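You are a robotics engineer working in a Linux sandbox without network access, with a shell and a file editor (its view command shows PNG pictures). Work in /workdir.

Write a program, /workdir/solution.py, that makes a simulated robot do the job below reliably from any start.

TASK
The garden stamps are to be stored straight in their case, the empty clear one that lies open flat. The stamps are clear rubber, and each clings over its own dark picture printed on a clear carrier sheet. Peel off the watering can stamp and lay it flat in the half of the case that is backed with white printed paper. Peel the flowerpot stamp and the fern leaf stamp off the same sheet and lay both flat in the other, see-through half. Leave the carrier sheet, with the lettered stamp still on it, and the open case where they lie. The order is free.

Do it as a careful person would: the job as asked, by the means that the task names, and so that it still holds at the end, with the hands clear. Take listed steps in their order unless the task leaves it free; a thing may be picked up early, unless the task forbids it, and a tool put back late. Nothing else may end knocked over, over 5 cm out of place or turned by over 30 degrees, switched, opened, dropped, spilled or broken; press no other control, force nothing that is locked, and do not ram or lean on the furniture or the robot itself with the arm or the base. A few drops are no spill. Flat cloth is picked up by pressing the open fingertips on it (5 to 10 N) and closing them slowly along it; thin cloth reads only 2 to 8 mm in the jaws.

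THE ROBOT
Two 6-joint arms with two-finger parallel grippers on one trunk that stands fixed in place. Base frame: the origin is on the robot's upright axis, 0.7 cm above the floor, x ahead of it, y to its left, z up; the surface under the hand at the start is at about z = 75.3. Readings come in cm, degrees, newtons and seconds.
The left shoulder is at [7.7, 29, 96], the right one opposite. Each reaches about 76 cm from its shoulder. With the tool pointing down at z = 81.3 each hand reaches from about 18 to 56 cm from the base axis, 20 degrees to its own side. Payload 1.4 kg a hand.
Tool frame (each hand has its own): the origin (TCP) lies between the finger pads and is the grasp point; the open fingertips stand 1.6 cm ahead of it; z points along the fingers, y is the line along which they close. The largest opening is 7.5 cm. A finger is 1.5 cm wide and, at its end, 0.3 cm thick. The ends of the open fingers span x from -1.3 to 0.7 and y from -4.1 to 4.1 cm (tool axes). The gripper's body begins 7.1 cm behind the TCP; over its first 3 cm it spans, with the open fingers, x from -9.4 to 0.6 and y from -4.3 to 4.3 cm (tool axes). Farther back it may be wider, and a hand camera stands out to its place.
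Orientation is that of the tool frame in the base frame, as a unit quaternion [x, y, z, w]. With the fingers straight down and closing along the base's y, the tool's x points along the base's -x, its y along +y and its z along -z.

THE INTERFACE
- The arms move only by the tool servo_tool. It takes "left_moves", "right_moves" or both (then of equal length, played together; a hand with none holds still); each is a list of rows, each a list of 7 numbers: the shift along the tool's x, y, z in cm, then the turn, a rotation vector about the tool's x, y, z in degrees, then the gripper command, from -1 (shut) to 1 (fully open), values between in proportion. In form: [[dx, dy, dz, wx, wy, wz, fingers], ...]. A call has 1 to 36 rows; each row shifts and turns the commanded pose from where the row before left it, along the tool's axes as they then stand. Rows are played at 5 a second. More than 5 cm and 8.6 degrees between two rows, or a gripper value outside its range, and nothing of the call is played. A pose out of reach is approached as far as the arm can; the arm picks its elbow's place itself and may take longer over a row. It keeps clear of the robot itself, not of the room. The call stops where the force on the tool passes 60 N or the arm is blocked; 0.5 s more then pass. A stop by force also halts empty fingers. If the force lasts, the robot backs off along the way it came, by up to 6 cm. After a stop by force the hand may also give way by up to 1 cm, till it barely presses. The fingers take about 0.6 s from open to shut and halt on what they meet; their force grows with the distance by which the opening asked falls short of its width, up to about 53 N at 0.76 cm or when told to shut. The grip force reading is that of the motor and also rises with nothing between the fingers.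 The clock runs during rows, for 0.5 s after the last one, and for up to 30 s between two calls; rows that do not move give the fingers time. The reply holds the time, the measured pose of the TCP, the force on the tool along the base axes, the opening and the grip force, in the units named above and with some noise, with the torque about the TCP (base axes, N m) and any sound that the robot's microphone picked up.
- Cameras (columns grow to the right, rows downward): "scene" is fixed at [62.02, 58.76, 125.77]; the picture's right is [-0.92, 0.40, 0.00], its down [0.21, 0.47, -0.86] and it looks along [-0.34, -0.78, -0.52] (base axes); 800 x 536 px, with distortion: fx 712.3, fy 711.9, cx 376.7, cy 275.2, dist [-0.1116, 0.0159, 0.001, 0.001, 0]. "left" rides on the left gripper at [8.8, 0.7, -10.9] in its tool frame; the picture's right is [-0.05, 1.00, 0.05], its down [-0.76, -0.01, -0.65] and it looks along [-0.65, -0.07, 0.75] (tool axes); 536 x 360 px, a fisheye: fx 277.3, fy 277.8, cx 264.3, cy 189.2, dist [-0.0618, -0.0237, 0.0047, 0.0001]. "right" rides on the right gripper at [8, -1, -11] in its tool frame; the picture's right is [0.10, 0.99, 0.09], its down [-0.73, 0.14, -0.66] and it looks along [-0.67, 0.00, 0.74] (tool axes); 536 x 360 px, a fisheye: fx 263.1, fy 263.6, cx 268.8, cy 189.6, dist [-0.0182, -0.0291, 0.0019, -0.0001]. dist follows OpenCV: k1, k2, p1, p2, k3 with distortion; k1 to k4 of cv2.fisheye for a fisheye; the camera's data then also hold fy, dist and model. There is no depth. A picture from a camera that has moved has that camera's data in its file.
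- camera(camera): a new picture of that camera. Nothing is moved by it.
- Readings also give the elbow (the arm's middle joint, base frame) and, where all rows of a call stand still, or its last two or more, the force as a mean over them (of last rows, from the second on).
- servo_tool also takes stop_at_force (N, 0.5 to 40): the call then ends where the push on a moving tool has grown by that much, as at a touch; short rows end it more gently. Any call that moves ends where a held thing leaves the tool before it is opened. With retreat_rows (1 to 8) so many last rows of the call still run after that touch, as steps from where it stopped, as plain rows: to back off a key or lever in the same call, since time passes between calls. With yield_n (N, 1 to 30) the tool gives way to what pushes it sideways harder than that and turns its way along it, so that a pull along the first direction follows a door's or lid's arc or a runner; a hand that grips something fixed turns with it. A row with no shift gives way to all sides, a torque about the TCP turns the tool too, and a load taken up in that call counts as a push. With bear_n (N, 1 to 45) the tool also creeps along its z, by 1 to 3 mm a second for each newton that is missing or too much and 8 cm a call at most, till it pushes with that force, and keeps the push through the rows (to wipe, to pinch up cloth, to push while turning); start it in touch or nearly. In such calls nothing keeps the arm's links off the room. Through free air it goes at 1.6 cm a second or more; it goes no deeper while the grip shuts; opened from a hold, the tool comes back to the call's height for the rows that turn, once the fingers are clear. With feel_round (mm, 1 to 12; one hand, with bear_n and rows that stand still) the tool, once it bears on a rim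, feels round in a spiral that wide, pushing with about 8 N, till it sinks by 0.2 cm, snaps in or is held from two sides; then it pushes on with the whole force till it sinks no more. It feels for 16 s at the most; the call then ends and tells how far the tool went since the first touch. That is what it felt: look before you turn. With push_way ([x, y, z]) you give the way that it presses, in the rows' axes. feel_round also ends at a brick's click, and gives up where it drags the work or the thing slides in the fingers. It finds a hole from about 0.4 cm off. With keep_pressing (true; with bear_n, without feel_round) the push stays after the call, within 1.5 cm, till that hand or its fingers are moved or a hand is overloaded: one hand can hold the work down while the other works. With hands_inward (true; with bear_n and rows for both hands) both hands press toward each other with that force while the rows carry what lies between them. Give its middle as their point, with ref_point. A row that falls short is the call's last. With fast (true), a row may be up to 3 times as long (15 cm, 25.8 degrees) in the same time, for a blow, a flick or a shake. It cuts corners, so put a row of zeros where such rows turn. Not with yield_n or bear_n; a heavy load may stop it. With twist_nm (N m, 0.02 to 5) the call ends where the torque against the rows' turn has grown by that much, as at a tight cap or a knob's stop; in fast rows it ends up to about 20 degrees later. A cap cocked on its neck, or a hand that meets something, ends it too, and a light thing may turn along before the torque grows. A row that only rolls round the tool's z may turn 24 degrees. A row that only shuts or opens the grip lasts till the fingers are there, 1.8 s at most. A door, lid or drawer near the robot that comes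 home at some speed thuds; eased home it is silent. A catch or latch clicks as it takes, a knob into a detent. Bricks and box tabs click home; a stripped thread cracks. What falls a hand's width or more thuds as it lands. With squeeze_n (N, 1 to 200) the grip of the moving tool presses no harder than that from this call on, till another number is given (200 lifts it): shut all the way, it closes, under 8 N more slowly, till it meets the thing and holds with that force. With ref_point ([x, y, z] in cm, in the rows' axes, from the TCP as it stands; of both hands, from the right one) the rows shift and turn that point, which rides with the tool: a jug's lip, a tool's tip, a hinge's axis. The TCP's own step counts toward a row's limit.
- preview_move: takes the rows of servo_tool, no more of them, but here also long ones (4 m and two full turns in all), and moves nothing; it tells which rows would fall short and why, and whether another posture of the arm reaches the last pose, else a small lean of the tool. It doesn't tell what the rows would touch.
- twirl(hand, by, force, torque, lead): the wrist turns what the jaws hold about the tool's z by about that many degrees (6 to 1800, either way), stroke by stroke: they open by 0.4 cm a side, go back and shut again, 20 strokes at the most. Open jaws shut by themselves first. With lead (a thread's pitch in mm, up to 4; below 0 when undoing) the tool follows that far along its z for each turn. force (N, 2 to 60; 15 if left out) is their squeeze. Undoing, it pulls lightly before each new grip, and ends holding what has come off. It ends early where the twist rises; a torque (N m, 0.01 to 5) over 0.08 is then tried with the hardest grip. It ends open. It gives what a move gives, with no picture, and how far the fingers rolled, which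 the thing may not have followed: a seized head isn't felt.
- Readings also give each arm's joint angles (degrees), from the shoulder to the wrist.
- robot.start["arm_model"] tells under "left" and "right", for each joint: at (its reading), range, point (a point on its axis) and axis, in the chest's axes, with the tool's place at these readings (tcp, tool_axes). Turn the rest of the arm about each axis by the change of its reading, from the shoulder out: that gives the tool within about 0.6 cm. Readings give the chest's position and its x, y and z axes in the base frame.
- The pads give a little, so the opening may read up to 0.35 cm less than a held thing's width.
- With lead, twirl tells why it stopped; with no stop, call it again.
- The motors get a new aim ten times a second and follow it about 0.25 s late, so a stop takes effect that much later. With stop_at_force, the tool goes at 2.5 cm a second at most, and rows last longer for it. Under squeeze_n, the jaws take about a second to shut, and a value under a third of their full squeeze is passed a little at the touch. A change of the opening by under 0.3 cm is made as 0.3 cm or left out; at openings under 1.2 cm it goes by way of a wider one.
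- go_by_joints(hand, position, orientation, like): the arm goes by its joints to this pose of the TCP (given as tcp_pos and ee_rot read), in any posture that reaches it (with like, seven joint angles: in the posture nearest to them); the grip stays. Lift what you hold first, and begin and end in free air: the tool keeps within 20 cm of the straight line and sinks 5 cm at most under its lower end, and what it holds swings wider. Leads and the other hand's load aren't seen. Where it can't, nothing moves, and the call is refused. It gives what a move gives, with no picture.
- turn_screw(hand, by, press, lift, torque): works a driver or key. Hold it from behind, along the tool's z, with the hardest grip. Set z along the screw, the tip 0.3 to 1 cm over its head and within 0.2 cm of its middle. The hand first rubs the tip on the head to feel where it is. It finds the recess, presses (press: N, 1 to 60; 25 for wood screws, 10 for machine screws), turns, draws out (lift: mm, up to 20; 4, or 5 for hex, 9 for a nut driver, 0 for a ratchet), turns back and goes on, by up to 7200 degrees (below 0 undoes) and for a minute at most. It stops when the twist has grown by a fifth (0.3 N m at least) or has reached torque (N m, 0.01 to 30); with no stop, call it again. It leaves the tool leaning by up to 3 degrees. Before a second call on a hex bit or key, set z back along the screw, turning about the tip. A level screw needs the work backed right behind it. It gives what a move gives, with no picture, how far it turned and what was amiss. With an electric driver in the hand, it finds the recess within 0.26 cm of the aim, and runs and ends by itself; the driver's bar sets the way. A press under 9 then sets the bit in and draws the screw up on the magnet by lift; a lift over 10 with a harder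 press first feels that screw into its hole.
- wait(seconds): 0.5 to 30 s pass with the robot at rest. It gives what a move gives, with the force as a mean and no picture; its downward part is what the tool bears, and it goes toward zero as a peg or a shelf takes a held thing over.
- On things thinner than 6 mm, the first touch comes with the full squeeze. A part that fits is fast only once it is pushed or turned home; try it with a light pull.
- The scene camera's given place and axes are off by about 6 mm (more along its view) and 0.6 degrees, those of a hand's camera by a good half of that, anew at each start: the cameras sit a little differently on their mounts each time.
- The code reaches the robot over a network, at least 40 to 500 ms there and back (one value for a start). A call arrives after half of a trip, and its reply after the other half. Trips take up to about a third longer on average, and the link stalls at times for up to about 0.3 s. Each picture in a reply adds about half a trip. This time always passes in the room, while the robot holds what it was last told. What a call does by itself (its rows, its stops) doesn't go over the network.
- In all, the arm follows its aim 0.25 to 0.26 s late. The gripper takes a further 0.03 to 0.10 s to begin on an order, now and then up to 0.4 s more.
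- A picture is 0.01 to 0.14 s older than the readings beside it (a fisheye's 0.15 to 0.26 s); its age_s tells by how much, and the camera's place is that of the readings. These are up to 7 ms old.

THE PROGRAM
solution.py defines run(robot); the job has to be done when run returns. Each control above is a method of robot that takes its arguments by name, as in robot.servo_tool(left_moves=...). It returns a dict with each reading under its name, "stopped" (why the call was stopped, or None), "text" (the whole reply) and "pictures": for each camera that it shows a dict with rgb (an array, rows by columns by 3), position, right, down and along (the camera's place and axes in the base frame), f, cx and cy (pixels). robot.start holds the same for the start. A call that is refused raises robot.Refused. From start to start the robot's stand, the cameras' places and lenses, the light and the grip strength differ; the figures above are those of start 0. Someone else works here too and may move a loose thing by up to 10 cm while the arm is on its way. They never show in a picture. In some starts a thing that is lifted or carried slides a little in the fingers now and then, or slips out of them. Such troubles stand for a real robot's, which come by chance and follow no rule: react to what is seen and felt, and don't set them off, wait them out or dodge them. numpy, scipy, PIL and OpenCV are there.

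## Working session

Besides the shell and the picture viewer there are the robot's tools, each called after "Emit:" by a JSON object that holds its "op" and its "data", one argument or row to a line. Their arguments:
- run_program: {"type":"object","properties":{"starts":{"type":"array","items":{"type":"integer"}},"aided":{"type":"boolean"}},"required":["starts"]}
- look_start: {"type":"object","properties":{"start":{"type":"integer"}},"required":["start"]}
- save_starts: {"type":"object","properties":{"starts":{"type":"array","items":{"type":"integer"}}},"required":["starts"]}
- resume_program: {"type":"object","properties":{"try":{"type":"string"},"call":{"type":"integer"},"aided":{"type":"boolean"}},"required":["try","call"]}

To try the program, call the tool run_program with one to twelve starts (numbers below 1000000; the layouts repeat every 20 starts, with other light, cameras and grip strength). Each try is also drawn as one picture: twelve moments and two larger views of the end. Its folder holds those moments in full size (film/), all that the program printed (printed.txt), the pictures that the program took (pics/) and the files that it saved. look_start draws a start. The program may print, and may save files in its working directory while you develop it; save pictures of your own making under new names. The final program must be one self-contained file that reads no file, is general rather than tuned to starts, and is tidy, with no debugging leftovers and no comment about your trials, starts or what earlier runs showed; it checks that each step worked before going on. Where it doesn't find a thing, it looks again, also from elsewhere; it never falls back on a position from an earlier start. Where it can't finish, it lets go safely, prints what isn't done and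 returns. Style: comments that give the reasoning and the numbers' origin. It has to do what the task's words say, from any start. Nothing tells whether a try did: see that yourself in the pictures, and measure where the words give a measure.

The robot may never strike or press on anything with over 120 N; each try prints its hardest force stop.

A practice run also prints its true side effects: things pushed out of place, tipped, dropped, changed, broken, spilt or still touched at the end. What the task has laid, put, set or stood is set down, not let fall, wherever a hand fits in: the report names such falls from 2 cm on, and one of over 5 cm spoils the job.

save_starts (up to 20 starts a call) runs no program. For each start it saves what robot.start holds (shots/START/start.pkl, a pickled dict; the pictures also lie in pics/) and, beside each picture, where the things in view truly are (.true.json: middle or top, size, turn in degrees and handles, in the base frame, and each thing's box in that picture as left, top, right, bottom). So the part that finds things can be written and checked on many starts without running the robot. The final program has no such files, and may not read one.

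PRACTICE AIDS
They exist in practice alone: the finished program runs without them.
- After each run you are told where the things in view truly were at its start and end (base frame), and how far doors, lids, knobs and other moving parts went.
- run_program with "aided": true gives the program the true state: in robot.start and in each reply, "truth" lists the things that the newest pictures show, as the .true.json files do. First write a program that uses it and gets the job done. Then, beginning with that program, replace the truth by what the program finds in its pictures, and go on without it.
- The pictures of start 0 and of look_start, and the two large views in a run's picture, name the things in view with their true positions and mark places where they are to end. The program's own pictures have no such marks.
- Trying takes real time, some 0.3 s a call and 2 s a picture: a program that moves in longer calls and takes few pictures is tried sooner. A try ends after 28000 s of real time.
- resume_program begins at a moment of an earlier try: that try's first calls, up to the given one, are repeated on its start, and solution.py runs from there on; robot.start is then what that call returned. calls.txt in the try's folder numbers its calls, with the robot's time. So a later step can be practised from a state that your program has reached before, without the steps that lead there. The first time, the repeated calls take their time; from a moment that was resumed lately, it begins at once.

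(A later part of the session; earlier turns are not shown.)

```bash
cd /workdir && wc -l src/*.py && cat src/a_geometry.py src/b_things.py src/c_vision.py
```

```text
   64 src/a_geometry.py
  108 src/b_things.py
  245 src/c_vision.py
  224 src/d_hand.py
  357 src/e_job.py
  998 total
from typing import Callable, NamedTuple

import cv2
import numpy as np
from numpy.linalg import inv, norm
from scipy.optimize import least_squares, lsq_linear
from scipy.spatial.transform import Rotation


class Trouble(Exception):
    """The job can't go on; the text says why."""


# ------------------------------------------------------------------------------ geometry

def turn(vector):
    return Rotation.from_rotvec(vector, degrees=True).as_matrix()


def turn_vector(matrix):
    return Rotation.from_matrix(matrix).as_rotvec(degrees=True)


def pose(position=(0, 0, 0), rotation=np.eye(3)):
    result = np.eye(4)
    result[:3, :3], result[:3, 3] = rotation, position
    return result


def level(position, yaw):
    return pose(position, turn([0, 0, yaw]))


def yaw_of(frame):
    return np.degrees(np.arctan2(-frame[0, 1], frame[1, 1]))


def raised(frame, height):
    return pose([0, 0, height]) @ frame


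def apply(frame, points):
    return np.asarray(points) @ frame[:3, :3].T + frame[:3, 3]


def grid(half_x, half_y, step):
    """Points of the plane z = 0 round the origin; rows run along x, columns along y."""
    rows, columns = round(half_x / step), round(half_y / step)
    x, y = np.mgrid[-rows:rows + 1, -columns:columns + 1] * step
    return np.dstack([x, y, 0 * x])


def blur(image, sigma):
    return cv2.GaussianBlur(np.float32(image), (0, 0), sigma)


def blur_within(image, mask, sigma):
    return blur(image * mask, sigma) / (blur(mask, sigma) + 1e-4)


def disc(size):
    return cv2.getStructuringElement(cv2.MORPH_ELLIPSE, (size, size))


# ------------------------------------------------------------------- what the things look like
# Shapes are distance functions, negative inside. Their measures are those of the printed
# pictures, the sheet and the case in rectified top views.

def box(x, y, half_x, half_y):
    return np.maximum(abs(x) - half_x, abs(y) - half_y)


def oval(x, y, long, short, degrees):
    c, s = np.cos(np.radians(degrees)), np.sin(np.radians(degrees))
    return (np.hypot((x * c + y * s) / long, (y * c - x * s) / short) - 1) * short


def stroke(x, y, x0, y0, x1, y1, radius):
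    dx, dy = x1 - x0, y1 - y0
    t = np.clip(((x - x0) * dx + (y - y0) * dy) / (dx * dx + dy * dy), 0, 1)
    return np.hypot(x - x0 - t * dx, y - y0 - t * dy) - radius


def pot_print(x, y):
    return np.minimum(box(x, y + 0.32, 1.12 + 0.17 * y, 1.03), box(x, y - 1.09, 1.44, 0.29))


def fern_print(x, y):
    leaves = [oval(abs(x) - 0.49, y + 1.83 - 0.7 * i, 0.525, 0.245, 35) for i in range(6)]
    return np.min(leaves + [oval(x, y - 2.1, 0.53, 0.25, 90), box(x, y + 2.3, 0.04, 0.3)], axis=0)


def fern_outline(x, y):
    return np.minimum(fern_print(x, y), box(x, y, 0.85, 1.85))


def can_outline(x, y):
    spout, rose = stroke(x, y, 1.18, -0.92, 3.25, 1.36, 0.19), oval(x - 3.25, y - 1.36, 0.52, 0.22, -41)
    return np.min([box(x, y, 1.44, 1.53), np.hypot(x + 1.4, y - 0.1) - 0.99, spout, rose], axis=0)


def can_print(x, y):
    heart = oval(abs(x) - 0.12, y - 0.03, 0.58, 0.36, 44)
    hoops = np.minimum(box(x, y + 1.06, 1.44, 0.04), box(x, y - 0.99, 1.44, 0.04))
    inside_handle = np.maximum(np.hypot(x + 1.4, y - 0.1) - 0.78, x + 1.44)
    return np.max([can_outline(x, y), -heart, -hoops, -inside_handle], axis=0)


def lettering(x, y):
    return box(x, y - 0.6, 2.9, 0.9)


def case_walls(x, y):
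    """The rim, and the spine with its hinges."""
    return np.minimum(abs(box(x, y, *CASE_HALF)) - 0.15, box(x, y, CASE_HALF[0], 1.4))


def clearance(points, things):
    """The distance from each point to the nearest of `things`, which are a pose and a shape each."""
    return np.min([shape(*np.moveaxis(apply(inv(frame), points), -1, 0)[:2]) for frame, shape in things], axis=0)


class Stamp(NamedTuple):
    name: str
    picture: Callable  # its dark print
    outline: Callable  # the print without its holes; the rubber stands out by RUBBER_MARGIN
    home: tuple        # where it clings, in the sheet's frame
    widths: tuple      # between the jaws, along its y and along its x
    grip: float        # where along its x it is pinched for peeling
    slim: bool         # whether the jaws meet it only at two narrow points
    spot: tuple        # where it goes, in the case's frame


RUBBER_MARGIN = 0.12
# The case's frame: origin midway between the trays, x along the spine, y toward the white half.
CASE_HALF = (9.35, 14.0)
TRAY_HALF = (9.1, 6.2)
TRAY_Y = 7.45
# The fern goes first: it lies farthest, so for it the hand's camera hangs lowest over the case.
STAMPS = [
    Stamp('fern leaf', fern_print, fern_outline, (2.05, -4.43), (5.45, 2.0), 0.0, True, (3.5, -TRAY_Y)),
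    Stamp('flowerpot', pot_print, pot_print, (-2.2, -5.83), (3.0, 2.5), -0.7, False, (-3.0, -TRAY_Y)),
    Stamp('watering can', can_print, can_outline, (-0.9, 5.0), (3.3, 4.0), -0.9, False, (-2.5, TRAY_Y)),
]

# The sheet's frame: origin in its middle, x from the pot toward the fern, y toward the can.
SHEET_HALF = (4.6, 8.8)
PIXEL = 0.025  # cm per pixel of the sheet's drawing, finer than any camera sees it
EDGE_ZONE = len(STAMPS) + 1


def draw_sheet():
    """The sheet's log brightness, the zone round each print and its edge, and what is drawn at all."""
    x, y, _ = np.moveaxis(grid(6.5, 10.5, PIXEL), -1, 0)
    prints = [stamp.picture(x - stamp.home[0], y - stamp.home[1]) < 0 for stamp in STAMPS]
    edge = box(x, y, *SHEET_HALF)
    shade = -0.85 * sum(prints) + 0.25 * (abs(edge) < 0.05)
    zone = np.uint8(EDGE_ZONE * (abs(edge) < 0.3))
    for number, inked in enumerate(prints, 1):
        zone[cv2.dilate(np.uint8(inked), np.ones((49, 49))) > 0] = number
    return blur(shade, 1.5), zone, np.uint8((edge < 0.3) & (lettering(x, y) > 0.2))


SHADE, ZONE, DRAWN = draw_sheet()
SOFT_SHADE = blur(SHADE, 10)


def look_up(drawing, points, how=cv2.INTER_NEAREST):
    at = points[..., 1::-1] / PIXEL + np.array(drawing.shape[::-1]) // 2
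    return cv2.remap(drawing, np.float32(at), None, how)


# ------------------------------------------------------------------------------ seeing

class View:
    """A picture with its lens. `camera` is always the camera's pose in the frame of the points."""

    def __init__(self, picture):
        rgb = np.float32(picture['rgb']) + 4
        self.grey = rgb.mean(axis=2)
        # In logarithms, contrasts depend neither on the light's strength nor on its colour.
        self.log, self.warmth = np.log(self.grey), np.log(rgb[..., :2].mean(axis=2) / rgb[..., 2])
        axes = np.array([picture['right'], picture['down'], picture['along']]).T
        self.pose = pose(picture['position'], Rotation.from_matrix(axes).as_matrix())
        self.fisheye = picture['model'] == 'fisheye'
        self.dist = np.float64(picture['dist'])
        self.focal = np.array([picture['f'], picture['fy']])
        self.centre = np.array([picture['cx'], picture['cy']])
        rows, columns = self.grey.shape
        self.offsets = np.dstack(np.meshgrid(np.arange(columns), np.arange(rows))) - self.centre
        # `free` marks the usable pixels; a fisheye's corners are black.
        self.free = np.uint8(norm(self.offsets, axis=2) < (columns / 2 - 15 if self.fisheye else np.inf))

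    def pixels(self, points, camera):
        x, y, z = np.moveaxis(apply(inv(camera), points), -1, 0)
        k, r = self.dist, np.hypot(x, y) + 1e-9
        # The lens polynomials fold back far outside the picture, so the angle is capped out there.
        angle = np.minimum(np.arctan2(r, z), 1.3 if self.fisheye else 0.9)
        if self.fisheye:
            s = angle * np.polyval([*k[::-1], 1], angle ** 2) / r
            u, v = x * s, y * s
        else:
            x, y, r2 = x * np.tan(angle) / r, y * np.tan(angle) / r, np.tan(angle) ** 2
            s = np.polyval([k[4], k[1], k[0], 1], r2)
            u = x * s + 2 * k[2] * x * y + k[3] * (r2 + 2 * x * x)
            v = y * s + 2 * k[3] * x * y + k[2] * (r2 + 2 * y * y)
        return np.stack([u, v], axis=-1) * self.focal + self.centre

    def rays(self, window):
        spots = self.offsets[window] / self.focal
        undistort = cv2.fisheye.undistortPoints if self.fisheye else cv2.undistortPoints
        flat = undistort(spots.reshape(-1, 1, 2), np.eye(3), self.dist).reshape(spots.shape)
        return np.dstack([flat, np.ones(flat.shape[:2])])

    def top_view(self, image, points, camera):
        """`image` at a grid of points, and which of them the picture shows."""
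        at = np.float32(self.pixels(points, camera))
        shown = cv2.remap(np.float32(self.free), at, None, cv2.INTER_LINEAR) > 0.99
        return cv2.remap(blur(image, 0.7), at, None, cv2.INTER_LINEAR, borderMode=cv2.BORDER_REPLICATE), shown

    def hide(self, corners, camera):
        """Marks a convex block as in the way. Its edges bend in a fisheye, hence the midpoints."""
        corners = np.asarray(corners)
        points = (corners[:, None] + corners[None]).reshape(-1, 3) / 2
        cv2.fillConvexPoly(self.free, cv2.convexHull(np.int32(self.pixels(points, camera))), 0)


def correlate(image, shown, pattern, window, grain):
    """Normalised correlation of `pattern`, within `window`, with the shown part of `image`.

    `grain` is a contrast too faint to count, which keeps plain surfaces from matching. What is
    hidden lowers the score, so a sliver at the picture's border can't win.
    """
    def total(values, weights):
        return cv2.filter2D(np.float32(values * shown), -1, np.float32(weights * window), borderType=cv2.BORDER_CONSTANT)

    pattern = pattern - pattern[window].mean()
    count, first = total(1, 1) + 1, total(image, 1)
    spread = np.maximum(total(image ** 2, 1) - first ** 2 / count, 0) + grain ** 2 * window.sum()
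    return (total(image, pattern) - first * total(1, pattern) / count) / np.sqrt(spread) / norm(pattern[window])


def best_places(score, places, around, yaws):
    """The best of `places` for each yaw, best first. `score` maps the turned grid `around` to a score map."""
    found = []
    for yaw in yaws:
        scores = score(around @ turn([0, 0, yaw]))
        best = np.unravel_index(scores.argmax(), scores.shape)
        found.append((float(scores[best]), level(places[best], yaw)))
    return sorted(found, key=lambda item: -item[0])


def search_sheet(view, camera, reach, yaws):
    """Rough poses of the sheet within `reach` of the origin, from its pattern of small dark patches."""
    places = grid(reach + 8, reach + 8, 0.25)
    top, shown = view.top_view(view.log, places, camera)
    dark = blur(np.maximum(-cv2.morphologyEx(top, cv2.MORPH_BLACKHAT, np.ones((15, 15))), -0.9) * shown, 1)

    def score(points):
        window = (box(points[..., 0], points[..., 1], 4.4, 8.2) < 0) & (look_up(DRAWN, points) > 0)
        return correlate(dark, shown, look_up(SOFT_SHADE, points), window, 0.055)

    return best_places(score, places, grid(9, 9, 0.25), yaws)


def fit_sheet(view, camera, tilt_known=False):
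    """Refines the camera's pose in the sheet's frame till the drawn sheet covers the seen one.

    Returns the correlation of the prints and the pose. It is a Gauss-Newton fit on band-passed
    pictures, coarse to fine; each zone gets its own contrast, as a stamp pales its print.
    """
    first, match = camera, 0.0
    tilt_weight = 100 if tilt_known else 0.05
    prior = np.diag([0.1, 0.1, 0.1, tilt_weight, tilt_weight, 0.01])  # 1 / (expected error)^2
    for sigma in (6, 3, 1.2) if view.fisheye else (3, 1.2):
        fine = sigma < 2
        outline = np.maximum(view.pixels(grid(5.5, 9.9, 1.1).reshape(-1, 3), camera), 0).astype(int)
        (u0, v0), (u1, v1) = outline.min(axis=0), outline.max(axis=0)
        window = np.s_[v0:v1, u0:u1]
        if min(view.log[window].shape) < 12:
            return 0.0, camera
        rays = view.rays(window)
        for _ in range(8):
            turned = rays @ camera[:3, :3].T
            hits = camera[:3, 3] + turned * camera[2, 3] / np.maximum(-turned[..., 2:], 0.02)
            valid = look_up(DRAWN, hits) * view.free[window]
            zone = look_up(ZONE, hits) * valid
            use = (zone > 0) & ((zone != EDGE_ZONE) | fine)
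            if use.sum() < 300:
                return 0.0, camera
            seen, drawn = (blur_within(image, valid, sigma) - blur_within(image, valid, 3 * sigma)
                           for image in (view.log[window], blur(look_up(SHADE, hits, cv2.INTER_LINEAR), 0.7)))
            slope = np.stack(np.gradient(drawn)[::-1], axis=-1)[use]
            seen, drawn, zone, hits = seen[use], drawn[use], zone[use], hits[use]
            contrast = np.clip(np.bincount(zone, seen * drawn) / (np.bincount(zone, drawn ** 2) + 1e-6), 0.3, 2)[zone]
            drawn, slope = drawn * contrast, slope * contrast[:, None]
            prints = zone != EDGE_ZONE
            match = float(seen[prints] @ drawn[prints] / (norm(seen[prints]) * norm(drawn[prints]) + 1e-9))

            here = view.pixels(hits, camera)
            jacobian = np.stack([((here - view.pixels(hits, pose(d[:3], turn(d[3:])) @ camera)) * slope).sum(axis=1)
                                 for d in 0.01 * np.eye(6)], axis=1) / 0.01
            misfit = seen - drawn
            # Outliers (glints, shadows) count less, and pixels blurred together count as one.
            weight = 1 / (1 + (misfit / (0.04 if fine else 0.1)) ** 2)
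            weight /= 4 * np.pi * sigma ** 2 * max(np.mean(misfit ** 2), 0.02 ** 2)
            moved = camera @ inv(first)
            step = np.linalg.solve(jacobian.T @ (jacobian * weight[:, None]) + prior,
                                   jacobian.T @ (weight * misfit) - prior @ np.r_[moved[:3, 3], turn_vector(moved[:3, :3])])
            camera = pose(step[:3], turn(step[3:])) @ camera
            if abs(step * [5, 5, 5, 1, 1, 1]).max() < 0.02 * sigma ** 2:
                break
    return match, camera


def search_case(view, camera, reach, yaws):
    """Score and pose of the case: white paper beside a bare half with a thin bright rim.

    Both have to match, since loose white card looks like the paper but has no rim next to it.
    """
    places = grid(reach + 15, reach + 15, 0.3)
    top, shown = view.top_view(view.log, places, camera)
    lines = blur(np.minimum(cv2.morphologyEx(top, cv2.MORPH_TOPHAT, np.ones((5, 5))), 0.3), 1)

    def score(points):
        x, y = points[..., 0], points[..., 1]
        rim = box(x, y, *CASE_HALF)
        paper_match = correlate(top - top.mean(), shown, 1.0 * ((rim < 0) & (y > -0.5)), rim < 2, 0.1)
        rim_match = correlate(lines, shown, np.exp(-(rim / 0.5) ** 2), (rim < 2) & (y < -2), 0.01)
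        return np.sqrt(np.maximum(paper_match, 0) * np.maximum(rim_match, 0))

    return best_places(score, places, grid(19.5, 19.5, 0.3), yaws)[0]


# Clear rubber shows in two ways: its edges that face the camera shine as thin lines, and it lays
# a beige haze on what is under it. These are the changes that the haze makes, in logarithms.
HAZE_ON_INK = 0.22    # brightness
HAZE_ON_MAT = 0.03    # warmth
HAZE_ON_PAPER = 0.02  # warmth
CELL = 0.1            # cm per pixel of the top views in which rubber is sought


def rubber_clues(view, camera, places):
    """Top views of brightness, warmth and thin bright lines, and where they are seen steeply enough."""
    top, shown = view.top_view(view.log, places, camera)
    warmth, _ = view.top_view(view.warmth, places, camera)
    lines = np.minimum(cv2.morphologyEx(top, cv2.MORPH_TOPHAT, disc(7)), 0.15)
    return top, warmth, lines, shown & (camera[2, 3] > 0.3 * norm(camera[:3, 3] - places, axis=2))


def match_rubber(stamp, camera, places, lines, haze):
    """Score and pose of `stamp`. `lines` and `haze` (1 under rubber) are each an image and where it holds."""
    toward_camera = camera[:2, 3] - places.mean(axis=(0, 1))[:2]

    def score(points):
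        edge = stamp.outline(points[..., 0], points[..., 1]) - RUBBER_MARGIN
        facing = np.dstack(np.gradient(edge, CELL)) @ toward_camera / norm(toward_camera)
        shine = np.exp(-(edge / 0.16) ** 2) * np.clip(0.5 + 1.5 * facing, 0, 1)
        matches = correlate(*lines, shine, edge < 0.8, 0.008), correlate(*haze, 1.0 * (edge < 0), edge < 0.8, 0.25)
        return norm(np.maximum(matches, 0), axis=0)

    return best_places(score, places, grid(4.8, 4.8, CELL), range(0, 360, 6))[0]


def print_is_bare(stamp, before, now):
    """Whether the stamp's print has darkened against its surroundings, as it does without the rubber.

    `before` and `now` are a view and its camera each, from about the same place.
    """
    offsets = grid(4.5, 4.5, CELL)
    places = offsets + [*stamp.home, 0]
    (old, old_shown), (new, shown) = (view.top_view(view.log, places, camera) for view, camera in (before, now))
    x, y, shown = offsets[..., 0], offsets[..., 1], shown & old_shown
    ink = shown & (stamp.picture(x, y) < -0.1)
    blank = shown & (abs(stamp.outline(x, y) - 0.8) < 0.4) & (look_up(SOFT_SHADE, places) > -0.05)
    return ink.any() and np.median((new - old)[blank]) - np.median((new - old)[ink]) > HAZE_ON_INK / 3


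def search_round_sheet(stamp, before, now, others):
    """Score and pose of `stamp` in the sheet's frame, from what has changed since it clung at home.

    `before` and `now` are a view and its camera each, from about the same place.
    """
    offsets = grid(10, 10, CELL)
    places = offsets + [*stamp.home, 0]
    old_top, old_warmth, old_lines, old_shown = rubber_clues(*before, places)
    top, warmth, lines, shown = rubber_clues(*now, places)
    shown &= old_shown & (clearance(places, others) > 0.4)
    ink = look_up(SOFT_SHADE, places) / SHADE.min()
    blank = shown & (ink < 0.1)

    def change(difference, sigma):
        """What isn't shared by the blank surroundings, as a shadow or the exposure would be."""
        return blur((difference - blur_within(difference, blank, sigma)) * shown, 2)

    haze = np.where(blank, change(np.clip(warmth - old_warmth, -0.08, 0.08), 40) / HAZE_ON_MAT,
                    change(top - old_top, 10) / HAZE_ON_INK / np.maximum(ink, 0.3))
    haze = np.clip(haze + (stamp.outline(offsets[..., 0], offsets[..., 1]) < RUBBER_MARGIN), -0.3, 1.3)
    new_lines = blur(np.maximum(lines - cv2.dilate(old_lines, disc(5)), 0), 1)
    return match_rubber(stamp, now[1], places, (new_lines, shown), (haze, blank | shown & (ink > 0.3)))


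def search_round_case(stamp, view, camera, centre, others):
    """Score and pose of `stamp` near `centre`, in the case's frame."""
    places = grid(9, 9, CELL) + [*centre, 0.1]
    _, warmth, lines, shown = rubber_clues(view, camera, places)
    shown &= clearance(places, others) > 0.6
    tray = box(places[..., 0], places[..., 1] - TRAY_Y, *TRAY_HALF)
    paper = shown & (tray < 0)
    # The hand's shadow tints the paper too, but widely; taking that out also halves the haze.
    haze = (blur_within(warmth, paper, 2) - blur_within(warmth, paper, 15)) / (HAZE_ON_PAPER / 2)
    # Lines that run straight along or across the case for 7 cm are wood grain or the mat's edge.
    lines = blur(lines, 1)
    long_lines = np.maximum(*(cv2.morphologyEx(cv2.dilate(lines, disc(5)), cv2.MORPH_OPEN, np.ones(size))
                              for size in ((71, 1), (1, 71))))
    return match_rubber(stamp, camera, places, (np.maximum(lines - long_lines, 0), shown & ~paper), (haze, paper))
```

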